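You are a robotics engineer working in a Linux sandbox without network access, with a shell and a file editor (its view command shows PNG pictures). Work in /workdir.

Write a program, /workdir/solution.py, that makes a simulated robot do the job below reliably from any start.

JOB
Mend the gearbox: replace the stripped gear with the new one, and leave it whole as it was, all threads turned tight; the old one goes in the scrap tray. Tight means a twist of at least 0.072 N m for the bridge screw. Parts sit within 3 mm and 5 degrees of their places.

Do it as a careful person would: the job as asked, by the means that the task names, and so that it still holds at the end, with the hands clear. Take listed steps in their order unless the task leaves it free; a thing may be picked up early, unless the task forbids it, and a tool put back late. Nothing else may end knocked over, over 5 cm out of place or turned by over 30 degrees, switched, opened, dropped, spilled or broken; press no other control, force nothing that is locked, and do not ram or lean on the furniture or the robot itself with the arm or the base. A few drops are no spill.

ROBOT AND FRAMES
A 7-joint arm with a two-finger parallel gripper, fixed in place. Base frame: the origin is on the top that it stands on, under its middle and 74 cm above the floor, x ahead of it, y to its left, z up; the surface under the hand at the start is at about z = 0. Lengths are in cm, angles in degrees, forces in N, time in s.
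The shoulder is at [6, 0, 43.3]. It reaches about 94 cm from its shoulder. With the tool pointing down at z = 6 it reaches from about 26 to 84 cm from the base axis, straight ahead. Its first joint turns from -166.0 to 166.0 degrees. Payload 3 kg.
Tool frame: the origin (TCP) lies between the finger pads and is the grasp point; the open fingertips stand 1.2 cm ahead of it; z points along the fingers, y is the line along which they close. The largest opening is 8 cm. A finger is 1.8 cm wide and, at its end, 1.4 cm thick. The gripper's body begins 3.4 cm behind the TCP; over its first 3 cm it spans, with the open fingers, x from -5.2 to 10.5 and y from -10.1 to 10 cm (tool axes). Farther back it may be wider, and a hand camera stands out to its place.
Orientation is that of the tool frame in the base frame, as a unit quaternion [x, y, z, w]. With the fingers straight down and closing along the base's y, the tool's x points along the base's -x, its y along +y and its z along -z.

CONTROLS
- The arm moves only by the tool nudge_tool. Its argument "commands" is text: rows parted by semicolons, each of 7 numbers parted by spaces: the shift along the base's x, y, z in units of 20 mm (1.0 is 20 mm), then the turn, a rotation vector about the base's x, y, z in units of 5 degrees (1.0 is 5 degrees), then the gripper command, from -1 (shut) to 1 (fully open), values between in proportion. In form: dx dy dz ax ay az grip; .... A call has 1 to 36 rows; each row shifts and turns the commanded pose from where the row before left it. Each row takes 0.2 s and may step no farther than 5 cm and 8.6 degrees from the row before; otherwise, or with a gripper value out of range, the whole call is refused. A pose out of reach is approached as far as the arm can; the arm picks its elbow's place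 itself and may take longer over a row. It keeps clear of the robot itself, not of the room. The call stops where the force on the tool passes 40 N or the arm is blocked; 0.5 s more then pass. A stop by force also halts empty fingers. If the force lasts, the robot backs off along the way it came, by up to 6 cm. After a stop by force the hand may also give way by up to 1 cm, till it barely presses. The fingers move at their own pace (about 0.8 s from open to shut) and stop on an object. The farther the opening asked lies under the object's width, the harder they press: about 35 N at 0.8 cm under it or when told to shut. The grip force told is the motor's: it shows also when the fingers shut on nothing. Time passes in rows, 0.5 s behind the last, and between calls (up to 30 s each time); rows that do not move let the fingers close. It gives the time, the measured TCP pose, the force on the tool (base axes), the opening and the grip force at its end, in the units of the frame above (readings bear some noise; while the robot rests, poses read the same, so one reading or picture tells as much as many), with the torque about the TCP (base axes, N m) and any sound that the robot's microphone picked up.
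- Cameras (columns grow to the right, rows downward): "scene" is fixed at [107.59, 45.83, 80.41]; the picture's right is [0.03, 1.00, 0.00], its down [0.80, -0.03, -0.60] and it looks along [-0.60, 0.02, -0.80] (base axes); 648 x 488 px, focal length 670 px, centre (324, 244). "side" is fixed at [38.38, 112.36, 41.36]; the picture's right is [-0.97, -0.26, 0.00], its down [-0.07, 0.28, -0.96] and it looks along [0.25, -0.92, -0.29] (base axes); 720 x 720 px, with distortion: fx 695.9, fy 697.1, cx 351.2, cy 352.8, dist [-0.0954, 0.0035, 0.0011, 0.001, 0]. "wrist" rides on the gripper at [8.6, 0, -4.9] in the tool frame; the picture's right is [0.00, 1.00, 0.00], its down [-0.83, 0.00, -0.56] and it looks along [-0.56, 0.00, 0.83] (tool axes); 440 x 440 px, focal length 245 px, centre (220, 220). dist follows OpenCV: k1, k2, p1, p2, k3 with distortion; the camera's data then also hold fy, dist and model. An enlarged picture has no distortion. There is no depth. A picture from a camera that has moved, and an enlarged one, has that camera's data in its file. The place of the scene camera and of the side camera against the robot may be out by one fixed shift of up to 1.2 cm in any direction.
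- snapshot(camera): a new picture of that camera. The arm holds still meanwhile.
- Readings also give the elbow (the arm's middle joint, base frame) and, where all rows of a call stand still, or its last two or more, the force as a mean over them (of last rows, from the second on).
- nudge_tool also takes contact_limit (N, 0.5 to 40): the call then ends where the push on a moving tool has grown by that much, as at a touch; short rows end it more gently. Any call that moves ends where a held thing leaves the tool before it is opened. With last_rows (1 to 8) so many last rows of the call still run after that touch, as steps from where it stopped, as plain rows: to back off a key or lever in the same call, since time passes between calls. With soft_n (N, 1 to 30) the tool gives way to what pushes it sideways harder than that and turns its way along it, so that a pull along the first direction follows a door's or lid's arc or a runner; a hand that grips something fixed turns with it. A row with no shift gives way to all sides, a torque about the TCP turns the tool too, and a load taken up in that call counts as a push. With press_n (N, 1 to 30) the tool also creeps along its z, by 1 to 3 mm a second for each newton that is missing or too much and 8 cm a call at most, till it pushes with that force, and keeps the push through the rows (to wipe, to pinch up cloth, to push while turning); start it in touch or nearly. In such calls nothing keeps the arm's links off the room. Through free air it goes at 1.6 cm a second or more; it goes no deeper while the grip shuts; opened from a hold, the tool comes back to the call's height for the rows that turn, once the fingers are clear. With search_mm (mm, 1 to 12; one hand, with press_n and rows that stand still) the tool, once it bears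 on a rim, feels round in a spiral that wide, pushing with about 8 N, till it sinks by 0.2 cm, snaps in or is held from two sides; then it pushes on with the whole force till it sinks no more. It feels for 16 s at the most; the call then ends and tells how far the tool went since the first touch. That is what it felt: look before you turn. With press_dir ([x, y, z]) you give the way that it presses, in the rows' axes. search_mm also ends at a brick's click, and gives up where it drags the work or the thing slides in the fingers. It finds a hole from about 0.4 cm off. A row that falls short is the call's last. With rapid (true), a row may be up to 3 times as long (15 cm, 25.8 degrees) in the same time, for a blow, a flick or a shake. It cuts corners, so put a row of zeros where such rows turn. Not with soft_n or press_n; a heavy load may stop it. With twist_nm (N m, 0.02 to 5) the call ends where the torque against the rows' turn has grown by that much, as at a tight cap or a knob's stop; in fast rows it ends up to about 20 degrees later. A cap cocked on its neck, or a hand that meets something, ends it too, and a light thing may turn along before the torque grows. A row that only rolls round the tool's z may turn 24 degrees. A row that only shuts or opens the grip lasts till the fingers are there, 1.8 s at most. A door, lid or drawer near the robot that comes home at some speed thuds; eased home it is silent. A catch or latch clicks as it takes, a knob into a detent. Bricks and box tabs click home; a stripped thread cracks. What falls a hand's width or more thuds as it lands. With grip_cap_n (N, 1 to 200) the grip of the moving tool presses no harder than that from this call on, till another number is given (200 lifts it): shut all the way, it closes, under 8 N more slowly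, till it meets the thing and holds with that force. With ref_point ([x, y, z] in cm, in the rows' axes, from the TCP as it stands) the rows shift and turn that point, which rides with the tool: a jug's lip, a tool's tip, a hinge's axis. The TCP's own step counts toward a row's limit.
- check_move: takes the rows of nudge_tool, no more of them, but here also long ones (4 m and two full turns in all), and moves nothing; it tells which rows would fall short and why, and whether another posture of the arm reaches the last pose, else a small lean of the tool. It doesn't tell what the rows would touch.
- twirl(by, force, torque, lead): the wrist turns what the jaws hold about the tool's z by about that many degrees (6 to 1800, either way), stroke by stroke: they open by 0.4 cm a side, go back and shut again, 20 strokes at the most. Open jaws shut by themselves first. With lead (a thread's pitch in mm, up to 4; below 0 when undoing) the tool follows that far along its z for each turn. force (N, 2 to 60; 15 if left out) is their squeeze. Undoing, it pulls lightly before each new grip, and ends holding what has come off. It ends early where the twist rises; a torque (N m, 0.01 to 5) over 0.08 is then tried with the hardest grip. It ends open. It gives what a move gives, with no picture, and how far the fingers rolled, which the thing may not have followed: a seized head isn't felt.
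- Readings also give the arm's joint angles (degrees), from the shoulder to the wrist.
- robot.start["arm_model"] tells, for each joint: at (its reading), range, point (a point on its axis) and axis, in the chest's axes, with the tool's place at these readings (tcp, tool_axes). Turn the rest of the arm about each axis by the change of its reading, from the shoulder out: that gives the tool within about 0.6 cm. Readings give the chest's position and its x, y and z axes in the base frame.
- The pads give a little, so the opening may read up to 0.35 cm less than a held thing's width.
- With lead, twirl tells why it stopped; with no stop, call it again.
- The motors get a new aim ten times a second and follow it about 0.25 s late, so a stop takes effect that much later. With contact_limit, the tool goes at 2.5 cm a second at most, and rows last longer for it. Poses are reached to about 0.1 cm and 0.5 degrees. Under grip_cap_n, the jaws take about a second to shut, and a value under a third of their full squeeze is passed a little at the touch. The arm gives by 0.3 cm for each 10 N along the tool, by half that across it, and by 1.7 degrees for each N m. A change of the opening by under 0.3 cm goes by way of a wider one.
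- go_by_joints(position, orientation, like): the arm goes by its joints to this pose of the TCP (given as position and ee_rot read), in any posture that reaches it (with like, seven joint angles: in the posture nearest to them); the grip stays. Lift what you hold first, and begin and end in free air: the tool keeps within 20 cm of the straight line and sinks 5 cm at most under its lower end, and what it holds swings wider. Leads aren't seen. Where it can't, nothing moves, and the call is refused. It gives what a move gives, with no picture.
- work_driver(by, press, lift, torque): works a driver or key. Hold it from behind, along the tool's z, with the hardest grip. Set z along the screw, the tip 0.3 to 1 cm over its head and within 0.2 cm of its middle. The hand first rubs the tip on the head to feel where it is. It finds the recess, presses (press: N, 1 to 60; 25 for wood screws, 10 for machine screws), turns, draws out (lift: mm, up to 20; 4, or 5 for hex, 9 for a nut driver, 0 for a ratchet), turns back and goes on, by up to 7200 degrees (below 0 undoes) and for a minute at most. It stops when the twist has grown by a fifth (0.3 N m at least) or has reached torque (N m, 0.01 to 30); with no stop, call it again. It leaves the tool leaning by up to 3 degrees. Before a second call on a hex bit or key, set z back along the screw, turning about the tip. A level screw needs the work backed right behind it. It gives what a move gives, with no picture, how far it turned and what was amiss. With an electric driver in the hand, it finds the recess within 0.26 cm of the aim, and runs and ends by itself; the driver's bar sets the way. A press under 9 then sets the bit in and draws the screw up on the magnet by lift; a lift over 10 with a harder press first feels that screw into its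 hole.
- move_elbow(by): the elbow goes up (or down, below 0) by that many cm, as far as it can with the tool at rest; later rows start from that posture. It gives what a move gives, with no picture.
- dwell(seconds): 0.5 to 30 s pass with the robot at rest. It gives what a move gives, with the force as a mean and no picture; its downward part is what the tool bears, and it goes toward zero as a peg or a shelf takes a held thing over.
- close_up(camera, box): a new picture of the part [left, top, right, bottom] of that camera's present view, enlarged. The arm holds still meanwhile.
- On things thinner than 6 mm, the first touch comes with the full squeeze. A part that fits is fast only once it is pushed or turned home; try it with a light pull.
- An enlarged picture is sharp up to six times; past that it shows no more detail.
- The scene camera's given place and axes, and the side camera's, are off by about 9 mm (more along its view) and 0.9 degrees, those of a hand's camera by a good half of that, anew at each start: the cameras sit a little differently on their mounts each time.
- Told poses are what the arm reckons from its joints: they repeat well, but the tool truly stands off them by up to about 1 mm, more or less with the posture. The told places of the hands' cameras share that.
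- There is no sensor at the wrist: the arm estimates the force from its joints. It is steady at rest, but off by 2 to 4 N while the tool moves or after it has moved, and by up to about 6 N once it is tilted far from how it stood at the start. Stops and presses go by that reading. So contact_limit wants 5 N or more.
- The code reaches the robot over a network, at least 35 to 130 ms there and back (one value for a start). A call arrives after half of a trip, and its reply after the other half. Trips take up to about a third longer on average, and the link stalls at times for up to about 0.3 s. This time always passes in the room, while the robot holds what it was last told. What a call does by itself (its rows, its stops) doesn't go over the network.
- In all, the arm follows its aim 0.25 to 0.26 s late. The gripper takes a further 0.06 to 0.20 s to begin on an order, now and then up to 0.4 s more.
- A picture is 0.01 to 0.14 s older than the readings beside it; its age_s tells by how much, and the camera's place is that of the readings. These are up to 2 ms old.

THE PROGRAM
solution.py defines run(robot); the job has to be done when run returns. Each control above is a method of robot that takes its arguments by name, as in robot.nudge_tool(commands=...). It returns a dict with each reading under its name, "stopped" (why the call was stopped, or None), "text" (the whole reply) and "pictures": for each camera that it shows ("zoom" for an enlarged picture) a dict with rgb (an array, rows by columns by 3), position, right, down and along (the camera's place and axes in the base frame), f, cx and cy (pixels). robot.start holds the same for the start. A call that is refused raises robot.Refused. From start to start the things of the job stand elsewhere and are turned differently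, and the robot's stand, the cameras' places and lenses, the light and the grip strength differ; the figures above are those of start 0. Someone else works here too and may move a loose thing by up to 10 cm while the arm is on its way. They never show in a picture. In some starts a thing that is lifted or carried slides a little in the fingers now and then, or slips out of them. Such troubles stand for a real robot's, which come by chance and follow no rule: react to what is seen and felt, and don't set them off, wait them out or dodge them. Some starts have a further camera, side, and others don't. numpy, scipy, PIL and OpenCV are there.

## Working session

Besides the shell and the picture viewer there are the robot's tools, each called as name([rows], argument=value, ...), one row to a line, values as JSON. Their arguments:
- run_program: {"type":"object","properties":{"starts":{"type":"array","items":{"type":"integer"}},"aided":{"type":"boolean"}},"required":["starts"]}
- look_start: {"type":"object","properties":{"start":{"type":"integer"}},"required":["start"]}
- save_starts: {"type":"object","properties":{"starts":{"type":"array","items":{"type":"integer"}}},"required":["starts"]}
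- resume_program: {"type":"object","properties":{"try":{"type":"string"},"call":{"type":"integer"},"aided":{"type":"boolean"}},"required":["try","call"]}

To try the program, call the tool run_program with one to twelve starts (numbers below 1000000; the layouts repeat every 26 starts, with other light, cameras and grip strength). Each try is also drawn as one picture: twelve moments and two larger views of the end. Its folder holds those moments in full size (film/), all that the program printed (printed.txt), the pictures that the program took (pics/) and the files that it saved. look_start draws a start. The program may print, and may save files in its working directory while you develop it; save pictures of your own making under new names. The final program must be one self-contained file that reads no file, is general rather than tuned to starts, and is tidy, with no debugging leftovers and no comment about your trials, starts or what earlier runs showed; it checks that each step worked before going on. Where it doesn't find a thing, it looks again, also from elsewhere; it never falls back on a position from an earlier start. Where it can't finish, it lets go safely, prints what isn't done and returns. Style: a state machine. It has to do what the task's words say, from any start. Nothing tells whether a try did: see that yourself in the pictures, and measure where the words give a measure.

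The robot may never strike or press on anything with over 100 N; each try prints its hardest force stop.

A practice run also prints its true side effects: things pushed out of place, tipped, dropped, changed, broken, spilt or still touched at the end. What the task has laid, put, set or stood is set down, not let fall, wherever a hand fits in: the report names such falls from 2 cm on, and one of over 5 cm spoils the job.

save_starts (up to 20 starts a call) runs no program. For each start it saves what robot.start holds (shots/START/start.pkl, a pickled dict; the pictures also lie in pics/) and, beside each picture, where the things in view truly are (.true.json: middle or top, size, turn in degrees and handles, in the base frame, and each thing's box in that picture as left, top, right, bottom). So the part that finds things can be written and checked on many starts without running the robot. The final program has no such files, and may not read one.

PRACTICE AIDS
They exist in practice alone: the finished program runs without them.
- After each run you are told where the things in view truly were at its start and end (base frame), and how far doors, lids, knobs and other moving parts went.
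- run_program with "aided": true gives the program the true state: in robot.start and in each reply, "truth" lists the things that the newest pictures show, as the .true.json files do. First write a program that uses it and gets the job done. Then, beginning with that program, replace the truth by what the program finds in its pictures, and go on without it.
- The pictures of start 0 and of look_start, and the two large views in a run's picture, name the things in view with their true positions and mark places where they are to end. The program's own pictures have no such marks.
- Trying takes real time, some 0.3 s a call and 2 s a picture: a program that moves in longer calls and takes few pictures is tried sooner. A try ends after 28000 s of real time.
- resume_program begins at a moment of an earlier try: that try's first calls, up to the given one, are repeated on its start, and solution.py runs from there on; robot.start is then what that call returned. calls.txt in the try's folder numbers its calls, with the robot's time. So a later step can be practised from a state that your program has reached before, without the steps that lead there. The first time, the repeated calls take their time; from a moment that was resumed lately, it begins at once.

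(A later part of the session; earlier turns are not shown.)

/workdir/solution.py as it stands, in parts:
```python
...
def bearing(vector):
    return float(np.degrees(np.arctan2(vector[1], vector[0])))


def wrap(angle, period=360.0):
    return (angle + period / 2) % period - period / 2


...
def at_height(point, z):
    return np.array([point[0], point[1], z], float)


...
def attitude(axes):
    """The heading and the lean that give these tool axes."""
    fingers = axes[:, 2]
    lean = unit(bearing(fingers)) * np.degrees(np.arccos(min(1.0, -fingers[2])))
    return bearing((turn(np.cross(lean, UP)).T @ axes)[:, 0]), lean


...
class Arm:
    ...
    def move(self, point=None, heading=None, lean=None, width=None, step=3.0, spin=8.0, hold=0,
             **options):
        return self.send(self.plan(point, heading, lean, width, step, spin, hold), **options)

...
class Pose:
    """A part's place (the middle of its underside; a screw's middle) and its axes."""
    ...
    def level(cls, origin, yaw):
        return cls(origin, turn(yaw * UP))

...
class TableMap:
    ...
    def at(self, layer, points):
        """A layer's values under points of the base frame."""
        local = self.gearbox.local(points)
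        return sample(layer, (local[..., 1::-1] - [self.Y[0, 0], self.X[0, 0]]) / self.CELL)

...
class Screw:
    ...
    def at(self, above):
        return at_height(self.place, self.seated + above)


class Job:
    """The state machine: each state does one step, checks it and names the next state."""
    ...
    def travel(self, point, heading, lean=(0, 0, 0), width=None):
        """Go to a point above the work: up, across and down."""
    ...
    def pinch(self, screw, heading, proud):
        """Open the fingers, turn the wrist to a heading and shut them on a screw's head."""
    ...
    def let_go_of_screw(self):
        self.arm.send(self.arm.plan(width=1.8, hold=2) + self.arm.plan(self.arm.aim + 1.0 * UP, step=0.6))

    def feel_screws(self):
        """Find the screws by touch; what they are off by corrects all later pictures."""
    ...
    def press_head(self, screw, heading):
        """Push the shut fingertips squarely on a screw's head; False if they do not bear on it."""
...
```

```bash
cd /workdir; cp solution.py /workdir/solution_final.py; cat build.sh; ls src; echo ----; cat dev/probe.py; echo ----; cat dev/resume.py; echo ----; cat dev/r.sh; echo; tail -12 runs/082_start1025/calls.txt | cut -c1-220
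```

```text
#!/bin/sh
cd /workdir; cat src/[a-z]_*.py > solution.py
[ "$1" = dev ] && cat dev/spy.py >> solution.py
python3 -m py_compile solution.py && wc -l solution.py
a_head.py
b_arm.py
c_vision.py
d_table.py
f_job.py
----

def _yaw(self, screw):
    return [round(t['yaw']) for t in self.arm.reply.get('truth', []) if t['name']=='bridge screw' and np.linalg.norm((t['centre']-screw.place)[:2])<1]
def _probe(self, tag, limits):
    arm=self.arm
    for k,screw in enumerate(self.screws):
        self.travel(screw.at(1.0), screw.low + 140, width=1.8)
        self.robot.snapshot(camera='wrist')
        out=[]
        for tq in limits:
            self.pinch(screw, screw.low+140, 0.0); arm.move(hold=3)
            y0=_yaw(self,screw); h0=attitude(arm.axes)[0]; g=arm.reply['grip_force']
            ok=arm.move(heading=arm.heading+7, spin=0.5, twist_nm=tq)
            out.append(f"{tq}:{'FREE' if ok else 'held'} hand{wrap(attitude(arm.axes)[0]-h0):.1f} {y0}>{_yaw(self,screw)}")
            if ok: break
        print(tag,'screw',k,'grip',g,' | '.join(out))
        self.let_go_of_screw()
_in=Job.screw_in
def _weak(self, screw):
    if screw is self.screws[0]: self.arm.move(hold=1, grip_cap_n=16)
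    _in(self, screw)
    self.arm.move(hold=1, grip_cap_n=200)
    self.eye.look(); self.arm.move(hold=1); print('in', _yaw(self,screw))
Job.screw_in=_weak
_feel=Job.feel_screws
def _f(self):
    _feel(self); _probe(self,'as found',(0.03,0.045,0.06,0.072,0.085,0.1))
def _end(self):
    _probe(self,'at the end',(0.072,0.085,0.1,0.115,0.13)); return None
Job.finish=_end
----
# resume.py RUN STATE [nth] : builds the dev program so that it starts in STATE; prints the call to resume from
import sys,os,re
run,state=sys.argv[1:3]; nth=int(sys.argv[3]) if len(sys.argv)>3 else 0
l=[l for l in open(f'/workdir/runs/{run}/log.txt') if l.startswith(f'== {state} ')][nth]
os.system('/workdir/build.sh dev')
d=re.sub(r'np\.float64\((.*?)\)',r'\1',l.split('STATE ')[1].strip())
open('/workdir/solution.py','a').write(f'RESUME=dict({d},state="{state}")\n')
print('call',l.split()[3])
----
#!/bin/sh
# r.sh RUN STATE nth STOPSTATE
cd /workdir; python3 dev/resume.py $1 $2 $3
[ -n "$4" ] && echo "Job.$4=lambda self: None" >> solution.py

370 1004.4 s nudge_tool
371 1006.4 s nudge_tool
372 1008.0 s nudge_tool
373 1009.5 s nudge_tool
374 1010.9 s nudge_tool
375 1018.7 s nudge_tool
376 1026.3 s nudge_tool
377 1027.4 s nudge_tool
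378 1029.8 s nudge_tool
379 1034.5 s go_by_joints
380 1034.5 s close_up
381 1034.7 s close_up
```

```bash
cd /workdir; sed -n 735,1010p solution.py
```

```text
        shape = np.zeros((81, 81), np.uint8)
        for piece in (SCREW_SHAPE[:2], SCREW_SHAPE[2:]):
            rims = view.project(pose(np.concatenate([radius * circle + z * UP for radius, z in piece])))
            cells = (view.on_plane(rims, level) - rough)[:, 1::-1] / cell + len(shape) // 2
            cv2.fillConvexPoly(shape, cv2.convexHull(np.round(cells).astype(np.int32)), 1)
        border = cv2.dilate(shape, np.ones((11, 11), np.uint8)) - shape
        score = cv2.filter2D(grey, -1, shape / shape.sum() - border / border.sum()) * (np.abs(flat) < 1.5)
        if score.max() > least:
            offset = flat.flat[np.argmax(score)]
            best, least = Pose(pose.origin + [offset.real, offset.imag, 0.0], pose.axes), score.max()
    return best


# ---------------------------------------------------------------- the job

CARRY_HEIGHT = 9.3          # of a held part's underside: clear of the shafts
FREE_HEIGHT = 13.0          # of the TCP of the empty hand
HOVER = 2.0                 # the last stretch of a way down, which is gone slowly
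CROSSING_HEIGHT = 34.0      # of the TCP: clear of the standing leaflet
SURVEY_PLACES = ((0, 0, 0), (-16, -6, 0), (16, -6, 0))      # in the gearbox's frame
HEAD_TOUCH = 9.63           # height of the TCP with the shut fingers on a seated screw's head
THREAD_DEPTH = 0.49         # how far a screw rises till its thread lets go
STROKE = (85.0, 365.0)      # headings between which a screw is turned, from the arm's bearing
STROKE_LEAD = 0.08 * (STROKE[1] - STROKE[0]) / 360.0
TIGHT_PRESS = 33.0          # fingertips that slip on a head under this push twist it by about 0.1 N m
TWISTS = 6                  # each slow twist draws the screw a little tighter
ATTEMPTS = 6


class Trouble(Exception):
    """A step did not work."""


class Stuck(Trouble):
    """A part did not come free and has been put back."""


def must(worked, what):
    if not worked:
        raise Trouble(what)


class Screw:
    """A bridge screw: where it stands and the TCP's height at a touch on its seated head."""

    def __init__(self, place):
        self.place, self.seated = place, HEAD_TOUCH
        self.low, self.high = np.add(STROKE, bearing(place - SHOULDER))
        self.tight = True

    def at(self, above):
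        return at_height(self.place, self.seated + above)


class Job:
    """The state machine: each state does one step, checks it and names the next state."""

    def __init__(self, robot):
        self.robot = robot
        self.arm = Arm(robot)
        self.eye = Eye(robot, self.arm)
        self.gearbox = self.map = None
        self.screws = []
        self.mounted = {BRIDGE, BRASS, OLD}
        self.part = self.grip = None        # what is held, and its pose in the tool's frame
        self.width = 0.0                    # of the grip on it
        self.scrapped = False
        self.last_yaw = {}                  # how each part stood turned when it was last held
        self.blocked = []                   # poses of the tool that it could not come down to
        self.pinion = 0.0                   # how far the new gear stands turned on its shaft

    def run(self):
        state, visits = self.find_gearbox, Counter()
        while state:
            visits[state] += 1
            if visits[state] > ATTEMPTS:
                state = self.give_up
            try:
                state = state()
            except (Trouble, self.robot.Refused) as trouble:
                if self.part and not self.holding():
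                    trouble = f"the {self.part.name} has slipped out"
                print(f"{state.__name__}: {trouble}")
                self.free_hand()

    # ------------------------------------------------------------ states

    def find_gearbox(self):
        scene = View(self.robot.snapshot(camera="scene")["pictures"]["scene"])
        places = [ends.mean(0) for ends in spot_bars(scene, BRIDGE_SEAT)]
        for place in places + [scene.on_plane(scene.centre, 0.0)]:
            view = self.overlook(place)
            for ends in spot_bars(view, BRIDGE_SEAT):
                if self.measure_gearbox(view, bridge_between(ends)):
                    return self.loosen_screws
        raise Trouble("the gearbox is not in sight")

    def loosen_screws(self):
        if not self.screws:
            self.feel_screws()
        for screw in self.screws:
            self.unscrew(screw)
        return self.remove_bridge

    def remove_bridge(self):
        try:
            self.take_off(BRIDGE)
        except Stuck:
            print("remove_bridge: a screw still holds the bridge")
            return self.loosen_screws
        return self.remove_brass_gear

    def remove_brass_gear(self):
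        self.take_off(BRASS)
        return self.scrap_old_gear

    def scrap_old_gear(self):
        if OLD in self.mounted or not self.check_scrap():
            tray = self.find_tray()
            self.fetch(OLD)
            self.lay_in_tray(tray)
            must(self.check_scrap(), "the stripped gear does not lie in the tray")
        return self.finish if NEW in self.mounted else self.fit_new_gear

    def fit_new_gear(self):
        self.fetch(NEW)
        offset = self.arm.heading - self.held().yaw

        def cost(turned):
            return abs(wrap(turned, PINION_PITCH)) + max(0.0, abs(wrap(turned + offset, 180.0)) - 35.0)

        self.pinion = self.fit_gear(min(WHEEL_PITCH * np.arange(WHEEL_TEETH), key=cost))
        return self.fit_brass_gear

    def fit_brass_gear(self):
        self.fetch(BRASS)
        meshing = -self.pinion * PINION_TEETH / WHEEL_TEETH
        across = self.held().yaw - self.arm.heading
        self.fit_gear(across + wrap(meshing - across, WHEEL_PITCH))
        return self.fit_bridge

    def fit_bridge(self):
        self.fetch(BRIDGE)
        must(self.held().tilt < 5.0, "the bridge sits askew in the fingers")
        self.insert(self.seat(BRIDGE))
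        self.release()
        gap = max(self.touch(screw.at(-HEAD_HEIGHT) + 0.26 * (self.gearbox.origin - screw.place),
                             self.along_bridge(screw.place)) for screw in self.screws)
        must(abs(gap) < 0.15, f"the bridge stays {gap:.1f} cm off the posts")
        self.mounted.add(BRIDGE)
        return self.tighten_screws

    def tighten_screws(self):
        loose = [screw for screw in self.screws if not screw.tight]
        for screw in loose:
            self.screw_in(screw)
        for screw in loose:
            self.tighten(screw)
        return self.finish

    def finish(self):
        if not self.check_scrap():
            return self.scrap_old_gear
        must(locate_bridge([self.survey().view], [self.seat(BRIDGE)]), "the bridge is not seen in its place")
        print("The gearbox is mended.")
        return None

    def give_up(self):
        steps = {"scrapping the stripped gear": self.scrapped,
                 **{f"fitting the {part.name}": part in self.mounted for part in (NEW, BRASS, BRIDGE)},
                 "tightening the screws": all(screw.tight for screw in self.screws)}
        print("Not done:", ", ".join(step for step, done in steps.items() if not done) or "the last check")
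        return None

    # ------------------------------------------------------------ moving

    def cruise(self):
        """The TCP's height for going across; a held part is carried no higher than it has to be."""
        if self.part is None:
            return FREE_HEIGHT
        held = self.held()
        return CARRY_HEIGHT + self.arm.position[2] - held.origin[2] + self.part.radius * abs(held.axes[2, 0])

    def way_up(self):
        """The rows that lead straight up to that height."""
        arm, height = self.arm, self.cruise()
        return arm.plan(at_height(arm.aim, height), step=2.0) if arm.aim[2] < height - 0.2 else []

    def travel(self, point, heading, lean=(0, 0, 0), width=None):
        """Go to a point above the work: up, across and down."""
        arm = self.arm
        if arm.aim[2] > CROSSING_HEIGHT - 1.0:
            must(arm.swing(at_height(point, 26.0), heading, lean), "the way is blocked")
        over = at_height(point, max(point[2], self.cruise()))
        rows = self.way_up() + arm.plan(over, heading, lean, width, step=3.2, hold=1)
        if point[2] < over[2] - 0.05:
            rows += arm.plan(point, step=2.0)
        must(arm.send(rows) and arm.settle(), "the hand does not get where it should")

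    def lower(self, point, press=0.0):
        """Sink slowly to a point and press on by so many cm; gives how far above it the hand stays."""
        self.arm.move(point - press * UP, step=0.3, hold=2, contact_limit=14)
        return self.arm.position[2] - point[2]

    def touch(self, point, heading):
        """How far above a point the TCP stays when the shut fingers come down on what is there."""
        self.travel(point + 1.3 * UP, heading, width=0.0)
        above = self.lower(point, 0.3)
        self.arm.move(point + max(1.0, above + 0.5) * UP, step=0.7)
        return above

    def heading_at(self, point, heading, period=360.0):
        """The equivalent of a heading that suits the wrist best at a point."""
        headings = self.arm.headings(point, heading, period)
        must(headings, "the wrist does not turn so far")
        return headings[0]

    def along_bridge(self, point):
        return self.heading_at(point, self.gearbox.yaw, 180.0)

    # ------------------------------------------------------------ looking

    def overlook(self, point):
        """A view straight down on all that lies round a point."""
        arm, outward = self.arm, bearing(point - SHOULDER)
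        place = at_height(point - 10.4 * unit(outward), 36.0)
        if np.linalg.norm(arm.aim - place) > 0.5:
            rows = self.way_up() + arm.plan(at_height(arm.aim, max(arm.aim[2], CROSSING_HEIGHT)), width=8.0)
            must(arm.send(rows) and arm.swing(place, outward + 360, 34 * unit(outward)), "the way is blocked")
        return self.eye.look()

    def survey(self, place=SURVEY_PLACES[0]):
        self.map = TableMap(self.overlook(self.gearbox(place)), self.gearbox)
        return self.map

    def inspect(self, point, radius=None):
        """A view from close above of what lies at a point, enlarged if a radius is given."""
        outward = bearing(point - SHOULDER)
        far = reach(point) > 68.0
        heading = outward + (360 if far else 180)
        self.travel(at_height(point - 5.5 * unit(heading), 14.0), heading,
                    (20 if far else 0) * unit(heading), 8.0)
        return self.eye.look(point, radius)

    def measure_gearbox(self, overview, rough):
        """Look at the bridge from all sides, which also shows how the camera sits on the hand."""
        outward = bearing(rough.origin - SHOULDER)
        first = outward + 360 + np.clip(wrap(rough.yaw + 90 - outward, 180.0), -15, 15)
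        views = [overview]
        for quarter, (back, z) in enumerate([(3.0, 17.0), (0.0, 18.0)] * 2):
            heading = first - 90 * quarter
            self.travel(at_height(rough.origin - back * unit(heading), z), heading)
            views.append(self.eye.look(rough.origin, 10.5))
        result = calibrate(views, rough)
        if result is None:
            return False
        self.eye.mount, bridge = result
        overview.correct(self.eye.mount)
        rims = np.array([[[end * SHAFT_SPAN, side * 1.9, -1.3] for side in (-1, 1)] for end in (1, -1)])
        yellow = sample(overview.tints()[1], overview.project(bridge(rims))).mean(1)
        self.gearbox = Pose.level(at_height(bridge.origin, 0.0), bridge.yaw + 180 * np.argmax(yellow))
        return abs(yellow[0] - yellow[1]) > 0.2

    def sightings(self, part, table):
        """The poses, or None, that a close look gives where a survey shows something like a part."""
        if part is BRIDGE:
            for ends in table.spot_bridges():
                view = self.inspect(ends.mean(0))
                yield (locate_bridge([view], [bridge_between(ends)], least=0.8)
                       or locate_fallen_bridge([table.view, view], ends))
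        elif part is SCREW:
            for rough in [rough for rough in table.spot_screws()
                          if locate_screw(self.eye.look(rough, 2.5), rough)]:
                yield locate_screw(self.inspect(rough, 2.5), rough)
        else:
            for far in [Wheel(self.eye.look(rough, 5.0), rough) for rough in table.spot_gears(part)]:
```

```bash
cd /workdir; sed -n 1270,1431p solution.py
```

```text
            arm.move(hold=2, press_n=10, search_mm=6)
            arm.adopt()
            point = at_height(arm.position, point[2])
            must(self.lower(point, 0.2) < caught, f"the {part.name} does not go onto its shaft")
        must(self.holding(), "the hand is empty")
        return point

    def fit_gear(self, turned):
        """Put the held gear on its shaft, turned so or by half a turn more, and push it home with
        the fingertips.  While it rides on the next gear's teeth it is turned by parts of a tooth.
        Gives how it stands turned in the end."""
        arm, part = self.arm, self.part
        middle = bearing(self.seat(part).origin - SHOULDER) + np.mean(Arm.ROLL_RANGE)
        heading = arm.heading - self.held().yaw + self.seat(part, turned).yaw
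        turned += 180.0 * (abs(wrap(heading - middle)) > 90.0)
        point = self.insert(self.seat(part, turned))
        heading = arm.heading
        for teeth in (0.33, -0.33, 0.5, 0.17, -0.17, 0.0):
            self.release(0.7)
            short = self.lower(point, 0.45)
            standing = self.seat(part, turned + arm.heading - heading).moved((short + 0.15) * UP)
            if short < 0.2:
                self.mounted.add(part)
                return standing.yaw - self.gearbox.yaw
            self.grasp(part, standing, point + (short + 0.15) * UP)
            arm.send(arm.plan(arm.aim + 0.4 * UP, step=0.2) + arm.plan(heading=heading + teeth * WHEEL_PITCH))
            self.lower(point, 0.2)
        raise Trouble(f"the {part.name} does not mesh")

    # ------------------------------------------------------------ the screws

    def feel_head(self, screw):
        """How far a screw's head stands above its seat."""
        return self.touch(screw.at(0.0), self.along_bridge(screw.place))

    def pinch(self, screw, heading, proud):
        """Open the fingers, turn the wrist to a heading and shut them on a screw's head."""
        arm = self.arm
        point = screw.at(0.6 * np.clip(proud, 0.0, THREAD_DEPTH) - 0.29)
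        rows = arm.plan(width=1.8, hold=1) + arm.plan(point + 0.25 * UP, lean=(0, 0, 0), step=0.6)
        rows += arm.plan(heading=heading, spin=22.0, hold=1) + arm.plan(point, hold=1)
        if not arm.send(rows + arm.plan(width=0.0, hold=3)):
            arm.move(hold=3)
        must(0.6 < arm.opening < 1.0, "the fingers have missed a screw")

    def let_go_of_screw(self):
        self.arm.send(self.arm.plan(width=1.8, hold=2) + self.arm.plan(self.arm.aim + 1.0 * UP, step=0.6))

    def feel_screws(self):
        """Find the screws by touch; what they are off by corrects all later pictures."""
        screws = [Screw(self.gearbox([end * SCREW_SPAN, 0, 0])) for end in (-1, 1)]
        for screw in screws:
            screw.seated += self.feel_head(screw)
            must(abs(screw.seated - HEAD_TOUCH) < 0.25, "a screw's head is not where it should be")
            for heading in (screw.low + 90, screw.low):
                self.pinch(screw, heading, 0.0)
                across = self.arm.axes[:, 1]
                off = (self.arm.position - screw.place) @ across
                screw.place = screw.place + off * at_height(across, 0.0)
            self.let_go_of_screw()
        shift = (screws[0].place + screws[1].place) / 2 - self.gearbox.origin
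        self.eye.shift = self.eye.shift + shift
        self.gearbox = Pose(self.gearbox.origin + shift, self.gearbox.axes)
        self.screws = screws

    def unscrew(self, screw):
        """Turn a screw out of its thread, stroke by stroke, and leave it standing in the bridge."""
        arm = self.arm
        screw.tight = False
        proud = self.feel_head(screw)
        for _ in range(12):
            self.pinch(screw, screw.low, proud)
            arm.move(heading=screw.high, spin=22.0)
            proud += STROKE_LEAD
            if proud > THREAD_DEPTH:
                start = arm.position
                arm.move(start + 0.35 * UP, step=0.12, hold=2)
                free = arm.position[2] - start[2] > 0.2 and arm.opening > 0.6
                arm.move(start + 0.1 * UP, step=0.12)
                if free:
                    return self.let_go_of_screw()
        raise Trouble("a screw does not come out of its thread")

    def put_back(self, screw):
        """Take a screw that has fallen out and stand it in its hole, which is felt for from the bridge's
        top.  Only slanting fingers can stand it up, so it may first have to be laid where they have room."""
        arm = self.arm
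        for _ in range(4):
            self.fetch(SCREW)
            if self.slanting():
                break
            self.put_aside()
        must(self.part, "there is no room to stand a screw up")
        inward = bearing(self.gearbox.origin - screw.place)
        middle = bearing(screw.place - SHOULDER) + 180.0
        yaw = middle - 80 * np.sign(wrap(inward - middle))
        point = self.bring(Pose.level(at_height(screw.place, SCREW.seat[2]), yaw), HOVER)
        arm.move(point + 0.8 * unit(inward) + 0.8 * UP, step=0.5)
        on_bridge = self.lower(point + 0.8 * unit(inward))
        for step in range(20):
            spot = point + 0.08 * np.sqrt(step) * unit(137.5 * step)
            arm.send(arm.plan(at_height(arm.aim, point[2] + on_bridge + 0.3))
                     + arm.plan(spot + (on_bridge + 0.3) * UP, hold=1))
            must(self.holding(), "the hand is empty")
            if self.lower(spot + on_bridge * UP, 0.4) < -0.17:
                self.release(0.8)
                return
        raise Trouble("a screw does not find its hole")

    def screw_in(self, screw):
        """Turn a screw in, stroke by stroke, till its head is felt to sit on the bridge."""
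        arm = self.arm
        for _ in range(5):
            proud = self.feel_head(screw)
            if proud < -0.2:
                self.put_back(screw)
                continue
            if proud < 0.04:
                return
            for _ in range(int(min(proud, THREAD_DEPTH) / STROKE_LEAD) + 2):
                self.pinch(screw, screw.high, proud)
                push = arm.plan(arm.aim - 0.1 * UP) if proud > THREAD_DEPTH / 2 else []
                arm.send(push + arm.plan(heading=screw.low, spin=22.0))
                proud = min(proud, THREAD_DEPTH) - STROKE_LEAD
            self.let_go_of_screw()
        raise Trouble("a screw does not go in")

    def press_head(self, screw, heading):
        """Push the shut fingertips squarely on a screw's head; False if they do not bear on it."""
        arm = self.arm
        arm.move(screw.at(0.3), lean=(0, 0, 0))
        arm.move(heading=heading, spin=20.0)
        arm.settle()
        arm.move(hold=3)
        unloaded, step = arm.force, -0.8 * UP
        for _ in range(7):
            if not arm.move(arm.aim + step, step=0.2, hold=3):
                return False
            force = arm.force - unloaded
            if force[2] > TIGHT_PRESS - 1.5 and np.hypot(*force[:2]) < 3.0:
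                break
            step = at_height(0.02 * force, -0.03 * (TIGHT_PRESS + 2.0 - force[2]))
        return force[2] > TIGHT_PRESS - 4.0 and abs(arm.position[2] - screw.seated) < 0.1

    def tighten(self, screw):
        """Twist with the fingertips pressed on the head, which does not depend on the grip's strength."""
        arm = self.arm
        self.travel(screw.at(1.0), screw.low + 175, width=0.0)
        twists = 0
        for _ in range(2 * TWISTS):
            if self.press_head(screw, screw.low + 175):
                turned = arm.move(heading=arm.heading - 71, spin=1.0)
                twists += turned and arm.position[2] > screw.seated - 0.1
            arm.move(at_height(arm.aim, screw.seated + 0.4), step=0.8)
            screw.tight = twists == TWISTS
            if screw.tight:
                return
        raise Trouble("the fingertips do not hold on a screw's head")


def run(robot):
    Job(robot).run()
```

```bash
cd /workdir; cat dev/spy.py; sed -n '/^class Arm/,/def plan/p' solution.py; sed -n '/^class Eye/,/^def /p' solution.py | head -50; for d in runs/082_*; do echo "$d $(tail -1 $d/calls.txt)"; done
```

```text
# ======== development only ========
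import pickle, sys, traceback
class Spy:
    def __init__(s, r):
        s._r=r; s.start=r.start; s.Refused=r.Refused; s.f=open('log.txt','w',buffering=1); s.n=0; s.job=None; s.T={}; s.t=0; s.pics={}; s.carries={}; s.rng=np.random.default_rng(int(abs(r.start['pictures']['wrist']['rgb'].astype(int).sum())))
    def __getattr__(s,name):
        fn=getattr(s._r,name)
        def call(**kw):
            s.n+=1
            who='/'.join(f.name for f in traceback.extract_stack()[-8:-1] if f.name not in('run','send','move','call','wrapped','<genexpr>','<module>','_run_code','run_path','_run_module_as_main','_run_module_code'))
            drop=False
            if name=='nudge_tool' and s.job.part and who.endswith('bring/travel'):
                k=s.job.part.name.split()[0]; s.carries[k]=s.carries.get(k,0)+1
                if s.state in INJECT:
                    rows=[[float(x) for x in r.split()] for r in kw['commands'].split(';')]; fr=INJECT.pop(s.state)
                    i=int((s.rng.uniform(*fr) if type(fr) is tuple else fr)*len(rows)); out=rows[:i]
                    for r_ in (rows[i:]+[[0]*7]*2)[:2]: out.append(r_[:6]+[min(1,s.job.part.width/4-1+0.5)])
                    out+=[[0]*6+[-1]]*3; kw['commands']='; '.join(' '.join(map(str,r_)) for r_ in out); drop=True; print('INJECT',k,i,'of',len(rows),'call',s.n)
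            try:
                r=fn(**kw)
                if drop: r['stopped']='injected: left the tool'
            except s.Refused as e:
                s.f.write(f'{s.n} {who} REFUSED {e}\n'); print('REFUSED',who,e); raise
            o=f"{s.n} {who} "
            if 'position' in r:
                s.t=r['time']; P=Pose(r['position'],Rotation.from_quat(r['ee_rot']).as_matrix())
                G=s.job.gearbox if s.job and s.job.gearbox else Pose.level((0,0,0),0)
                o+=f"t{s.t:.0f} p{np.round(G.local(r['position']),2).tolist()} h{attitude(P.axes)[0]:.0f} e{r['elbow'][2]:.0f} j{r['joint angles'][0]-bearing(P.origin-SHOULDER):.0f},{r['joint angles'][1]:.0f} o{r['opening']} F{np.round(r.get('mean force',r['wrist_force'])).astype(int).tolist()}"
                if 'tighten' in who: o+=' M'+str(np.round(r['moment'],3).tolist())
                if r['stopped']: o+=' STOP '+r['stopped'][:70]
                if 'out of reach' in r['text']: o+=' REACH'
                if 'search_mm' in kw: o+=' TEXT '+r['text'].split('chest')[-1].replace('\n',' ')[60:400]
                if r.get('sound'): o+=' SOUND '+str(r['sound'])
                seen={}
                for t in r.get('truth',[]):
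                    if 'centre' not in t or 'yaw' not in t or 'tilt' not in t: continue
                    k=t['name']
                    if k=='bridge screw': k='screw%d'%(G.local(t['centre'])[0]>0)
                    if k in seen: k+='b'
                    seen[k]=1
                    now=(t['centre'],t['yaw'],t['tilt'])
                    if s.T.get(k,now)!=now:
                        o+=f" |{k.split()[0]} {np.round(G.local(t['centre']),1).tolist()} y{t['yaw']:.0f} t{t['tilt']}"
                        if s.job.part and s.job.part.name.split()[0]==k.split()[0]: o+=f" in{np.round(P.local(t['centre']),2).tolist()}"
                    s.T[k]=now
            else:
                o+=name; s.pics[s.n]=dict(pic=list(r['pictures'].values())[0],who=who,truth=r.get('truth'),tool=(s.job.arm.position,s.job.arm.axes),mount=s.job.eye.mount,shift=s.job.eye.shift,part=s.job.part and s.job.part.name,grip=s.job.grip and (s.job.grip.origin,s.job.grip.axes),gearbox=s.job.gearbox and (s.job.gearbox.origin,s.job.gearbox.axes))
            s.f.write(o+'\n')
            return r
        return call
def _state(job):
    g=job.gearbox
    return dict(g=g and (g.origin.tolist(),g.axes.tolist()),mount=job.eye.mount.tolist(),shift=job.eye.shift.tolist(),screws=[(s.place.tolist(),s.seated) for s in job.screws],
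       mounted=[p.name for p in job.mounted],flags=[(0,bool(s.tight)) for s in job.screws],by={p.name:float(y) for p,y in job.last_yaw.items()},pinion=float(job.pinion))
def run(robot):
    if RESUME:
        st=dict(robot.dwell(seconds=0.5)); st['pictures']=robot.snapshot(camera='wrist')['pictures']; robot.start=st
    spy=Spy(robot); job=Job(spy); spy.job=job
    def hook(name):
        fn=getattr(Job,name)
        def wrapped(self):
            spy.state=name; spy.f.write(f'== {name} call {spy.n} t {spy.t} STATE {_state(job)}\n'); return fn(self)
        wrapped.__name__=name; setattr(Job,name,wrapped)
    for name in STATES: hook(name)
    spy.job=job
    for name in ('bring','release'):
        def mk(fn,name):
            def w(self,*a,**k):
                if name=='release': self.eye.look(self.arm.position+2*self.arm.axes[:,2],4.0)
                r=fn(self,*a,**k)
                if name=='bring': self.eye.look(self.arm.position+2*self.arm.axes[:,2],4.0)
                return r
            w.__name__='_'; return w
        if INHAND: setattr(Job,name,mk(getattr(Job,name),name))
    if RESUME:
        R=RESUME; job.gearbox=Pose(*R['g']); job.eye.mount=np.array(R['mount']); job.eye.shift=np.array(R['shift'])
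        job.mounted={p for p in (BRIDGE,BRASS,OLD,NEW) if p.name in R['mounted']}; job.last_yaw={p:R['by'][p.name] for p in (BRIDGE,BRASS,OLD,NEW) if type(R['by']) is dict and p.name in R['by']}; job.pinion=R['pinion']
        for (p,z),(fr,ti) in zip(R['screws'],R['flags']):
            s=Screw(np.array(p)); s.seated=z; s.tight=ti; job.screws.append(s)
        first=getattr(Job,R['state']); Job.find_gearbox=lambda self: getattr(self,R['state'])
    try: job.run()
    finally:
        print('t',spy.t,'calls',spy.n); pickle.dump(spy.pics,open('pics.pkl','wb'))
STATES='find_gearbox loosen_screws remove_bridge remove_brass_gear scrap_old_gear fit_new_gear fit_brass_gear fit_bridge tighten_screws finish'.split()
INHAND=False
INJECT={}
RESUME=None
class Arm:
    """Turns goals into rows and keeps track of the commanded pose.

    Headings are not wrapped: the wrist's roll covers ROLL_RANGE, counted from the arm's bearing.
    """

    ROLL_RANGE = (70.0, 382.0)

    def __init__(self, robot):
        self.robot = robot
        self.aim, self.heading, self.lean = np.zeros(3), 0.0, np.zeros(3)
        self.width = robot.start["opening"]
        self.read(robot.start)
        self.adopt()

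    def read(self, reply):
        self.reply = reply
        self.position = np.array(reply["position"], float)
        self.axes = Rotation.from_quat(reply["ee_rot"]).as_matrix()
        self.opening = reply["opening"]
        self.force = np.array(reply.get("mean force", reply["wrist_force"]), float)
        return reply

    def adopt(self, share=1.0):
        """Take the measured pose, or a share of its difference, as the commanded one."""
        heading, lean = attitude(self.axes)
        rough = bearing(self.position - SHOULDER) + 180.0 - self.reply["joint angles"][6]
        self.heading += share * (rough + wrap(heading - rough) - self.heading)
        self.aim = self.aim + share * (self.position - self.aim)
        self.lean = self.lean + share * (lean - self.lean)

    @property
    def pose(self):
        return Pose(self.position, self.axes)

    def headings(self, point, heading, period=360.0):
        """The equivalents of a heading that the wrist reaches at point, most central first."""
        low, high = np.add(self.ROLL_RANGE, bearing(point - SHOULDER))
        first = low + (heading - low) % period
        return sorted(np.arange(first, high, period), key=lambda h: abs(h - (low + high) / 2))

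    def row(self, shift=(0, 0, 0), spin=(0, 0, 0)):
        numbers = [*np.divide(shift, 2.0), *np.divide(spin, 5.0), np.clip(self.width / 4 - 1, -1, 1)]
        return " ".join(f"{number:.5f}" for number in numbers)

    def plan(self, point=None, heading=None, lean=None, width=None, step=3.0, spin=8.0, hold=0):
class Eye:
    """The wrist camera."""

    def __init__(self, robot, arm):
        self.robot, self.arm = robot, arm
        self.mount, self.shift = np.zeros(6), np.zeros(3)
        self.wide = View(robot.start["pictures"]["wrist"])
        self.place = arm.pose.inverse() @ self.wide.told

    def look(self, middle=None, radius=None):
        """The whole view, or an enlarged one of a ball."""
        size = len(self.wide.rgb)
        corner, side = np.zeros(2), size
        if radius:
            self.wide.told = self.arm.pose @ self.place
            self.wide.correct(self.mount)
            side = min(size, 2.4 * radius * self.wide.scale(middle))
            corner = np.clip(self.wide.project(middle) - side / 2, 0, size - side)
        box = [int(value) for value in (*corner, *(corner + side))]
        return View(self.robot.close_up(camera="wrist", box=box)["pictures"]["zoom"],
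                    self.mount, self.shift)


def sample(image, pixels):
runs/082_start1024 384 1034.7 s close_up
runs/082_start1025 381 1034.7 s close_up
runs/082_start1026 390 1052.2 s close_up
runs/082_start1027 397 1067.7 s close_up
runs/082_start1028 408 1113.3 s close_up
runs/082_start1029 390 1053.3 s close_up
runs/082_start1030 385 1044.5 s close_up
runs/082_start1031 380 1043.8 s close_up
runs/082_start1032 397 1059.0 s close_up
runs/082_start1033 380 1021.9 s close_up
runs/082_start1034 376 1017.0 s close_up
runs/082_start1035 385 1044.5 s close_up
```

```bash
cd /workdir; cat > dev/endprobe.py <<'EOF'


# ======== development only: measures the screws after a finished try ========
def run(robot):
    st = dict(robot.dwell(seconds=0.5)); shot = robot.snapshot(camera='wrist'); st['pictures'] = shot['pictures']; robot.start = st
    job = Job(robot); arm = job.arm
    truth = shot.get('truth') or st.get('truth')
    ss = [np.array(t['centre'], float) for t in truth if t['name'] == 'bridge screw']
    job.gearbox = Pose.level(at_height((ss[0] + ss[1]) / 2, 0.0), bearing(ss[1] - ss[0]))
    job.feel_screws()
    def yaw(screw):
        return [round(t['yaw']) for t in arm.reply.get('truth', []) if t['name'] == 'bridge screw' and np.linalg.norm((t['centre'] - screw.place)[:2]) < 1]
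    for k, screw in enumerate(job.screws):
        job.travel(screw.at(1.0), screw.low + 140, width=1.8)
        robot.snapshot(camera='wrist')
        out = []
        for tq in (0.072, 0.085, 0.1, 0.115):
            job.pinch(screw, screw.low + 140, 0.0); arm.move(hold=3)
            y0 = yaw(screw); h0 = attitude(arm.axes)[0]; g = arm.reply['grip_force']
            ok = arm.move(heading=arm.heading + 7, spin=0.5, twist_nm=tq)
            out.append(f"{tq}:{'not reached' if ok else 'reached'} hand{wrap(attitude(arm.axes)[0]-h0):.1f} {y0}>{yaw(screw)}")
            if ok: break
        print('screw', k, 'grip', g, ' | '.join(out))
        job.let_go_of_screw()
EOF
cat solution_final.py dev/endprobe.py > solution.py; python3 -m py_compile solution.py
```

```text
(no output)
```

resume_program(try="082_start1025", call=381, aided=true)

```text
start 1025: the program ran to its end; ended at 1103 s after 28 calls; force stops 0; side effects: none; picture: runs/083_start1025/film.png
truly, at the start (base frame, cm): steel pinion middle [63.5, 34.1, 5.8], turned 135.0 degrees; new gear middle [82.6, 32.4, 1.6], turned -172.0 degrees; brass gear middle [58.1, 39.5, 6.3], turned 135.0 degrees; bridge plate middle [60.8, 36.8, 7.7], turned 135.0 degrees; bridge screw middle [66.4, 31.2, 7.6], turned 135.0 degrees; bridge screw middle [55.2, 42.4, 7.6], turned 135.0 degrees; stripped gear middle [60.7, 36.6, 5.8], turned 135.0 degrees; scrap top [62.5, 16.5, 0.4], turned 97.0 degrees; leaflet middle [37.8, 10.9, 13.3], turned 130.0 degrees; cross screwdriver middle [43.6, 49.3, 1.5], turned -157.0 degrees
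truly, at the end (base frame, cm): steel pinion middle [63.5, 34.1, 5.8], turned 135.0 degrees; new gear middle [60.8, 36.8, 5.8], turned 136.0 degrees; brass gear middle [58.1, 39.4, 6.3], turned 134.0 degrees; bridge plate middle [60.8, 36.8, 7.7], turned 135.0 degrees; bridge screw middle [66.4, 31.2, 7.6], turned 81.0 degrees; bridge screw middle [55.2, 42.4, 7.6], turned 173.0 degrees; stripped gear middle [62.6, 16.0, 2.0], turned 135.0 degrees; scrap top [62.5, 16.5, 0.4], turned 97.0 degrees; cross screwdriver middle [43.6, 49.3, 1.5], turned -157.0 degrees; scrap tray middle [62.5, 16.5, 1.4], turned 97.0 degrees; leaflet middle [37.8, 10.9, 13.3], turned 130.0 degrees
screw 0 grip 34.5 0.072:not reached hand7.1 [80]>[81]
screw 1 grip 34.1 0.072:not reached hand6.8 [173]>[173]
```

```bash
cd /workdir; cp solution_final.py solution.py; md5sum solution.py runs/082_start1025/solution.py; for d in runs/079_* runs/080_*; do echo "== $d"; cat $d/printed.txt; done | cut -c1-260; ls runs | sed 's/_start.*//' | uniq | tail -20 | tr '\n' ' '
```

```text
e3f7b919a529377119438d2330bb3ca5  solution.py
e3f7b919a529377119438d2330bb3ca5  runs/082_start1025/solution.py
== runs/079_start0
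as found screw 0 grip 34.5 0.03:held hand0.5 [135]>[136] | 0.045:FREE hand7.0 [136]>[144]
as found screw 1 grip 35.0 0.03:held hand0.6 [135]>[136] | 0.045:FREE hand7.0 [135]>[142]
in [-167]
in [-168]
at the end screw 0 grip 35.6 0.06:held hand0.2 [-172]>[-172] | 0.072:held hand0.4 [-171]>[-171] | 0.085:held hand0.9 [-171]>[-171] | 0.1:held hand3.1 [-171]>[-169] | 0.115:held hand1.1 [-169]>[-168] | 0.13:held hand5.1 [-168]>[-163]
at the end screw 1 grip 34.6 0.06:held hand0.3 [-172]>[-172] | 0.072:held hand0.6 [-172]>[-171] | 0.085:held hand0.8 [-171]>[-171] | 0.1:held hand4.6 [-171]>[-170] | 0.115:FREE hand7.0 [-170]>[-168]
t 916.5 calls 376
== runs/079_start264
as found screw 0 grip 30.1 0.03:held hand-0.1 [136]>[136] | 0.045:held hand0.6 [137]>[137] | 0.06:FREE hand6.9 [137]>[144]
as found screw 1 grip 30.2 0.03:FREE hand6.8 [135]>[139]
in [120]
in [111]
at the end screw 0 grip 29.7 0.06:held hand3.0 [115]>[115] | 0.072:held hand2.0 [115]>[115] | 0.085:held hand6.6 [115]>[116] | 0.1:FREE hand6.7 [116]>[116]
at the end screw 1 grip 30.2 0.06:held hand1.9 [107]>[107] | 0.072:held hand5.9 [107]>[108] | 0.085:held hand0.5 [108]>[108] | 0.1:held hand0.3 [108]>[109] | 0.115:held hand3.5 [109]>[109] | 0.13:held hand4.0 [109]>[110]
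t 939.9 calls 369
== runs/079_start265
as found screw 0 grip 26.8 0.03:held hand0.3 [135]>[135] | 0.045:held hand4.3 [135]>[139] | 0.06:held hand1.9 [139]>[140] | 0.072:FREE hand6.8 [140]>[147]
as found screw 1 grip 27.3 0.03:held hand0.3 [135]>[135] | 0.045:held hand0.3 [135]>[135] | 0.06:FREE hand7.1 [135]>[140]
in [-155]
in [151]
at the end screw 0 grip 27.2 0.06:held hand1.7 [-162]>[-162] | 0.072:held hand3.6 [-162]>[-161] | 0.085:held hand1.8 [-161]>[-160] | 0.1:FREE hand6.8 [-160]>[-159]
at the end screw 1 grip 26.7 0.06:held hand1.1 [146]>[146] | 0.072:held hand3.1 [146]>[146] | 0.085:held hand0.6 [146]>[146] | 0.1:FREE hand7.0 [146]>[146]
t 915.1 calls 371
== runs/079_start266
as found screw 0 grip 28.9 0.03:held hand1.8 [135]>[138] | 0.045:held hand0.5 [138]>[139] | 0.06:held hand0.6 [139]>[139] | 0.072:FREE hand7.2 [140]>[147]
as found screw 1 grip 28.9 0.03:held hand2.6 [135]>[135] | 0.045:held hand0.5 [135]>[135] | 0.06:held hand2.0 [135]>[136] | 0.072:held hand2.3 [136]>[138] | 0.085:FREE hand6.7 [138]>[144]
in [-168]
in [124]
at the end screw 0 grip 29.2 0.06:held hand0.5 [-178]>[-177] | 0.072:held hand1.0 [-177]>[-177] | 0.085:held hand2.1 [-177]>[-176] | 0.1:FREE hand7.0 [-176]>[-174]
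at the end screw 1 grip 28.8 0.06:held hand1.2 [119]>[119] | 0.072:held hand0.3 [120]>[120] | 0.085:held hand0.6 [120]>[120] | 0.1:held hand5.0 [120]>[121] | 0.115:held hand1.4 [121]>[122] | 0.13:held hand1.4 [122]>[122]
t 943.4 calls 377
== runs/079_start267
as found screw 0 grip 35.0 0.03:FREE hand7.0 [135]>[142]
as found screw 1 grip 34.9 0.03:FREE hand7.1 [135]>[141]
in [-168]
in [-168]
at the end screw 0 grip 34.7 0.06:held hand2.8 [-173]>[-172] | 0.072:held hand3.1 [-171]>[-171] | 0.085:held hand4.1 [-170]>[-169] | 0.1:held hand1.4 [-169]>[-167] | 0.115:FREE hand6.8 [-167]>[-161]
at the end screw 1 grip 35.1 0.06:held hand0.8 [-172]>[-172] | 0.072:held hand5.2 [-171]>[-171] | 0.085:FREE hand7.0 [-171]>[-169]
t 894.7 calls 356
== runs/079_start3
as found screw 0 grip 19.5 0.03:FREE hand7.1 [135]>[142]
as found screw 1 grip 19.9 0.03:FREE hand7.0 [135]>[136]
in [-162]
in [119]
at the end screw 0 grip 19.8 0.06:FREE hand7.0 [-175]>[-174]
at the end screw 1 grip 19.5 0.06:FREE hand7.3 [110]>[111]
t 857.0 calls 327
== runs/080_start0
70 2.0 19(d0.21 F33) 23(d0.23 F34) 26(d0.26 F33) 29(d0.24 F30) 31(d0.28 F34) 33(d0.25 F32) 35(d0.30 F35)
144 4.0 22!(d0.45 F4) 26(d0.35 F36) 29!(d0.27 F0) 32(d0.30 F36) 34(d0.29 F38) 36(d0.32 F35) 38!(d0.41 F4)
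t 389.7 calls 193
== runs/080_start264
144 2.0 23!(d0.17 F5) 29!(d0.18 F4) 33(d0.14 F34) 37(d0.15 F35) 39(d0.18 F34) 42(d0.12 F36) 44(d0.25 F37)
70 5.0 18(d0.24 F35) 20(d0.28 F33) 22(d0.21 F36) 24(d0.26 F35) 26(d0.25 F34) 27(d0.23 F34) 28(d0.22 F36)
t 406.5 calls 185
== runs/080_start265
36 1.0 16(d0.12 F33) 21(d0.24 F31) 24(d0.22 F31) 26(d0.21 F30) 28(d0.17 F32) 30(d0.17 F31) 31(d0.19 F32)
250 7.0 23(d0.26 F38) 27(d0.26 F38) 30(d0.24 F36) 32(d0.27 F35) 35(d0.25 F36) 37!(d0.17 F4) 38(d0.25 F34)
t 389.4 calls 184
== runs/080_start266
144 2.0 22(d0.27 F36) 28!(d0.32 F5) 32(d0.21 F36) 35(d0.30 F35) 38!(d0.29 F8) 40(d0.33 F36) 42(d0.29 F36)
70 5.0 19(d0.27 F36) 21(d0.31 F36) 22(d0.26 F37) 24(d0.24 F35) 25(d0.26 F34) 27(d0.29 F34) 28(d0.27 F33)
t 398.8 calls 187
== runs/080_start267
70 2.0 20(d0.24 F35) 24(d0.29 F33) 27(d0.24 F33) 29(d0.21 F34) 32(d0.18 F35) 34(d0.23 F33) 36(d0.26 F37)
144 4.0 21!(d0.37 F5) 25!(d0.33 F6) 28!(d0.50 F5) 31!(d0.38 F6) 33!(d0.45 F5) 35(d0.44 F36) 37(d0.36 F37)
t 391.4 calls 193
== runs/080_start3
36 1.0 17(d0.22 F34) 21(d0.23 F30) 24(d0.17 F32) 27(d0.20 F32) 29(d0.23 F33) 31(d0.19 F32) 32(d0.22 F31)
250 7.0 23!(d0.28 F3) 26!(d0.26 F16) 28!(d0.22 F1) 31(d0.16 F38) 33(d0.23 F37) 35(d0.17 F37) 37!(d0.22 F1)
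t 393.2 calls 187
064 065 066 067 068 069 070 071 072 073 074 075 076 077 078 079 080 081 082 083 
```

```bash
cd /workdir; sed -n '/    def plan(self/,/^class View/p' solution.py | head -110; grep -n "SCREW" solution.py | head -20
```

```text
    def plan(self, point=None, heading=None, lean=None, width=None, step=3.0, spin=8.0, hold=0):
        """The rows that lead to a pose, which becomes the commanded one."""
        point = self.aim if point is None else np.array(point, float)
        heading = self.heading if heading is None else heading
        lean = self.lean if lean is None else np.array(lean, float)
        self.width = self.width if width is None else width
        angle = np.hypot(heading - self.heading, np.linalg.norm(lean - self.lean))
        count = int(max(1, np.ceil(np.linalg.norm(point - self.aim) / step), np.ceil(angle / spin)))
        rows, axes = [], tool_axes(self.heading, self.lean)
        for part in np.arange(1, count + 1) / count:
            goal = tool_axes(self.heading + part * (heading - self.heading),
                             self.lean + part * (lean - self.lean))
            rows.append(self.row((point - self.aim) / count,
                                 Rotation.from_matrix(goal @ axes.T).as_rotvec(degrees=True)))
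            axes = goal
        self.aim, self.heading, self.lean = point.copy(), heading, lean
        return rows + [self.row()] * hold

    def call(self, control, **arguments):
        """Run a control; False if it was refused or cut short."""
        try:
            reply = self.read(control(**arguments))
        except self.robot.Refused:
            return False
        return not reply["stopped"] and "out of reach" not in reply["text"]

    def send(self, rows, **options):
        for first in range(0, len(rows), 36):
            if not self.call(self.robot.nudge_tool, commands="; ".join(rows[first:first + 36]), **options):
                self.adopt()
                return False
        return True

    def move(self, point=None, heading=None, lean=None, width=None, step=3.0, spin=8.0, hold=0,
             **options):
        return self.send(self.plan(point, heading, lean, width, step, spin, hold), **options)

    def settle(self):
        """In free air, take out what the last move has left beyond its usual scatter."""
        point, heading, lean = self.aim, self.heading, self.lean
        for _ in range(3):
            off_axes = Rotation.from_matrix(self.axes @ tool_axes(heading, lean).T).magnitude()
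            if np.linalg.norm(self.position - point) < 0.1 and np.degrees(off_axes) < 0.6:
                break
            self.adopt(0.6)
            if not self.move(point, heading, lean):
                return False
        return True

    def swing(self, point, heading, lean):
        """Go to a pose high in free air by the joints, ending with the elbow upright."""
        outward = bearing(point - SHOULDER)
        upright = [outward, 0.0, 0.0, 140.0, 0.0, 10.0, outward + 180.0 - heading]
        arrived = self.call(self.robot.go_by_joints, position=point.tolist(), like=np.array(upright).tolist(),
                            orientation=Rotation.from_matrix(tool_axes(heading, lean)).as_quat().tolist())
        self.adopt()
        return arrived


# ---------------------------------------------------------------- the parts

BRIDGE_HALF = np.array([9.0, 1.2])     # half its length and width
BRIDGE_THICK = 0.6
BRIDGE_ENDS = np.array([[end * BRIDGE_HALF[0], 0.0, BRIDGE_THICK / 2] for end in (-1, 1)])
BRIDGE_SEAT = 7.4                      # height of the posts
SCREW_SPAN = 7.9                       # from the middle shaft to a screw
SHAFT_SPAN = 3.8                       # from the middle shaft to an outer one
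SHAFT_TOP = 8.2
WHEEL_TEETH, WHEEL_RADIUS, WHEEL_THICK = 26, 2.8, 0.8
PINION_TEETH, PINION_RADIUS, PINION_TOP = 12, 1.4, 2.2
WHEEL_PITCH, PINION_PITCH = 360.0 / WHEEL_TEETH, 360.0 / PINION_TEETH
HOUSING_HALF, HOUSING_TOP = (10.0, 4.5), 4.1
MOTOR_RADIUS, MOTOR_END = 1.8, 10.0
LITTER_HEIGHT = 3.2                    # of the other things that lie on the table
BORDER_SLOPE = 4.0                     # of the leaflet and what else stands on the robot's side
TRAY_HEIGHT, TRAY_FLOOR = 2.8, 0.4
HEAD_HEIGHT = 0.4
GEAR_SHAPE = ((2.8, 0.0), (2.8, 0.8), (0.75, 3.1))     # radius and height of its rims
SCREW_SHAPE = ((0.4, 0.8), (0.4, 0.4), (0.2, 0.4), (0.2, -0.8))
SLANT = 45.0                           # of the fingers when they take a screw to stand it up


class Pose:
    """A part's place (the middle of its underside; a screw's middle) and its axes."""

    def __init__(self, origin, axes):
        self.origin, self.axes = np.array(origin, float), np.array(axes, float)

    @classmethod
    def level(cls, origin, yaw):
        return cls(origin, turn(yaw * UP))

    @property
    def yaw(self):
        return bearing(self.axes[:, 0])

    @property
    def tilt(self):
        return float(np.degrees(np.arccos(np.clip(self.axes[2, 2], -1, 1))))

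    @property
    def facing(self):
        """The heading that a lying part turns its underside to."""
        return bearing(-self.axes[:, 2])

    def __call__(self, points):
        """Points of the part's own frame in the outer frame."""
        return np.asarray(points, float) @ self.axes.T + self.origin

    def local(self, points):
184:SCREW_SPAN = 7.9                       # from the middle shaft to a screw
197:SCREW_SHAPE = ((0.4, 0.8), (0.4, 0.4), (0.2, 0.4), (0.2, -0.8))
263:SCREW = Part("screw", -0.27, 0.76, 0.8, (SCREW_SPAN, 0, 8.45), 360.0, rest=Pose(0.3 * UP, turn((0, -77, 0))))
615:        grey = -self.colours(SCREW.rest.origin[2])[1].astype(np.float32)
724:    cell, level = 0.04, SCREW.rest.origin[2]
729:        if cv2.minEnclosingCircle(cells)[1] * cell > 1.5 * SCREW.radius:
732:    poses = [Pose.level(at_height(rough, 0.0), yaw) @ SCREW.rest for yaw in range(0, 360, 4)]
734:    for pose in poses + [Pose(at_height(rough, SCREW.radius), turn((180, 0, 0)))]:
736:        for piece in (SCREW_SHAPE[:2], SCREW_SHAPE[2:]):
1005:        elif part is SCREW:
1064:        if part is SCREW and part.lies_flat(pose) and can_reach(pose.origin, pose.facing, SLANT):
1114:            must(part is not SCREW and (part is not OLD or NEW not in self.mounted),
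1142:        taken = part if part in (BRIDGE, SCREW) or part.lies_flat(pose) else FALLEN
1173:        elif part is SCREW and not self.slanting():
1208:        rims = SCREW_SHAPE if self.part is SCREW else GEAR_SHAPE
1215:        upended = part is SCREW and self.held().tilt > 135.0
1216:        twist = arm.heading - self.held().facing if part is SCREW and not upended else 0.0
1218:            spot = self.map.parking(part, arm.heading, self.grip.origin[0], SLANT * (part is SCREW), twist)
1222:            if part in (FALLEN, SCREW):
1320:        screws = [Screw(self.gearbox([end * SCREW_SPAN, 0, 0])) for end in (-1, 1)]
```

```bash
cd /workdir; cat > dev/endprobe2.py <<'EOF'


# ======== development only: measures the screws after a finished try ========
def run(robot):
    st = dict(robot.dwell(seconds=0.5)); shot = robot.snapshot(camera='wrist'); st['pictures'] = shot['pictures']; robot.start = st
    job = Job(robot); arm = job.arm
    truth = shot.get('truth') or st.get('truth')
    ss = [np.array(t['centre'], float) for t in truth if t['name'] == 'bridge screw']
    job.gearbox = Pose.level(at_height((ss[0] + ss[1]) / 2, 0.0), bearing(ss[1] - ss[0]))
    job.feel_screws()
    def yaw(screw):
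        return [round(t['yaw']) for t in arm.reply.get('truth', []) if t['name'] == 'bridge screw' and np.linalg.norm((t['centre'] - screw.place)[:2]) < 1]
    def trial(tag, screw, tq, by):
        y0 = yaw(screw); h0 = attitude(arm.axes)[0]
        ok = arm.move(heading=arm.heading + by, spin=abs(by) / 30, twist_nm=tq)
        print(f"  {tag} {tq}: {'no stop' if ok else str(arm.reply['stopped'])[:70]} hand {wrap(attitude(arm.axes)[0]-h0):.1f} screw {y0}>{yaw(screw)} Mz {arm.reply['moment'][2]}")
    for k, screw in enumerate(job.screws):
        print('screw', k)
        job.travel(screw.at(1.0), screw.low + 140, width=1.8)
        robot.snapshot(camera='wrist')
        for _ in range(2):
            arm.move(heading=screw.low + 140, spin=20, hold=3); trial('free air', screw, 0.072, 20)
        for _ in range(2):
            job.pinch(screw, screw.low + 140, 0.0); arm.move(hold=3); trial('pinch', screw, 0.072, 20)
        job.let_go_of_screw()
        job.travel(screw.at(1.0), screw.low + 140, width=0.0)
        for tq in (0.072, 0.072, 0.085):
            if job.press_head(screw, screw.low + 140): trial('pressed', screw, tq, 20)
            else: print('  no hold')
            arm.move(at_height(arm.aim, screw.seated + 0.4), step=0.8)
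EOF
cat solution_final.py dev/endprobe2.py > solution.py; python3 -m py_compile solution.py
```

```text
(no output)
```

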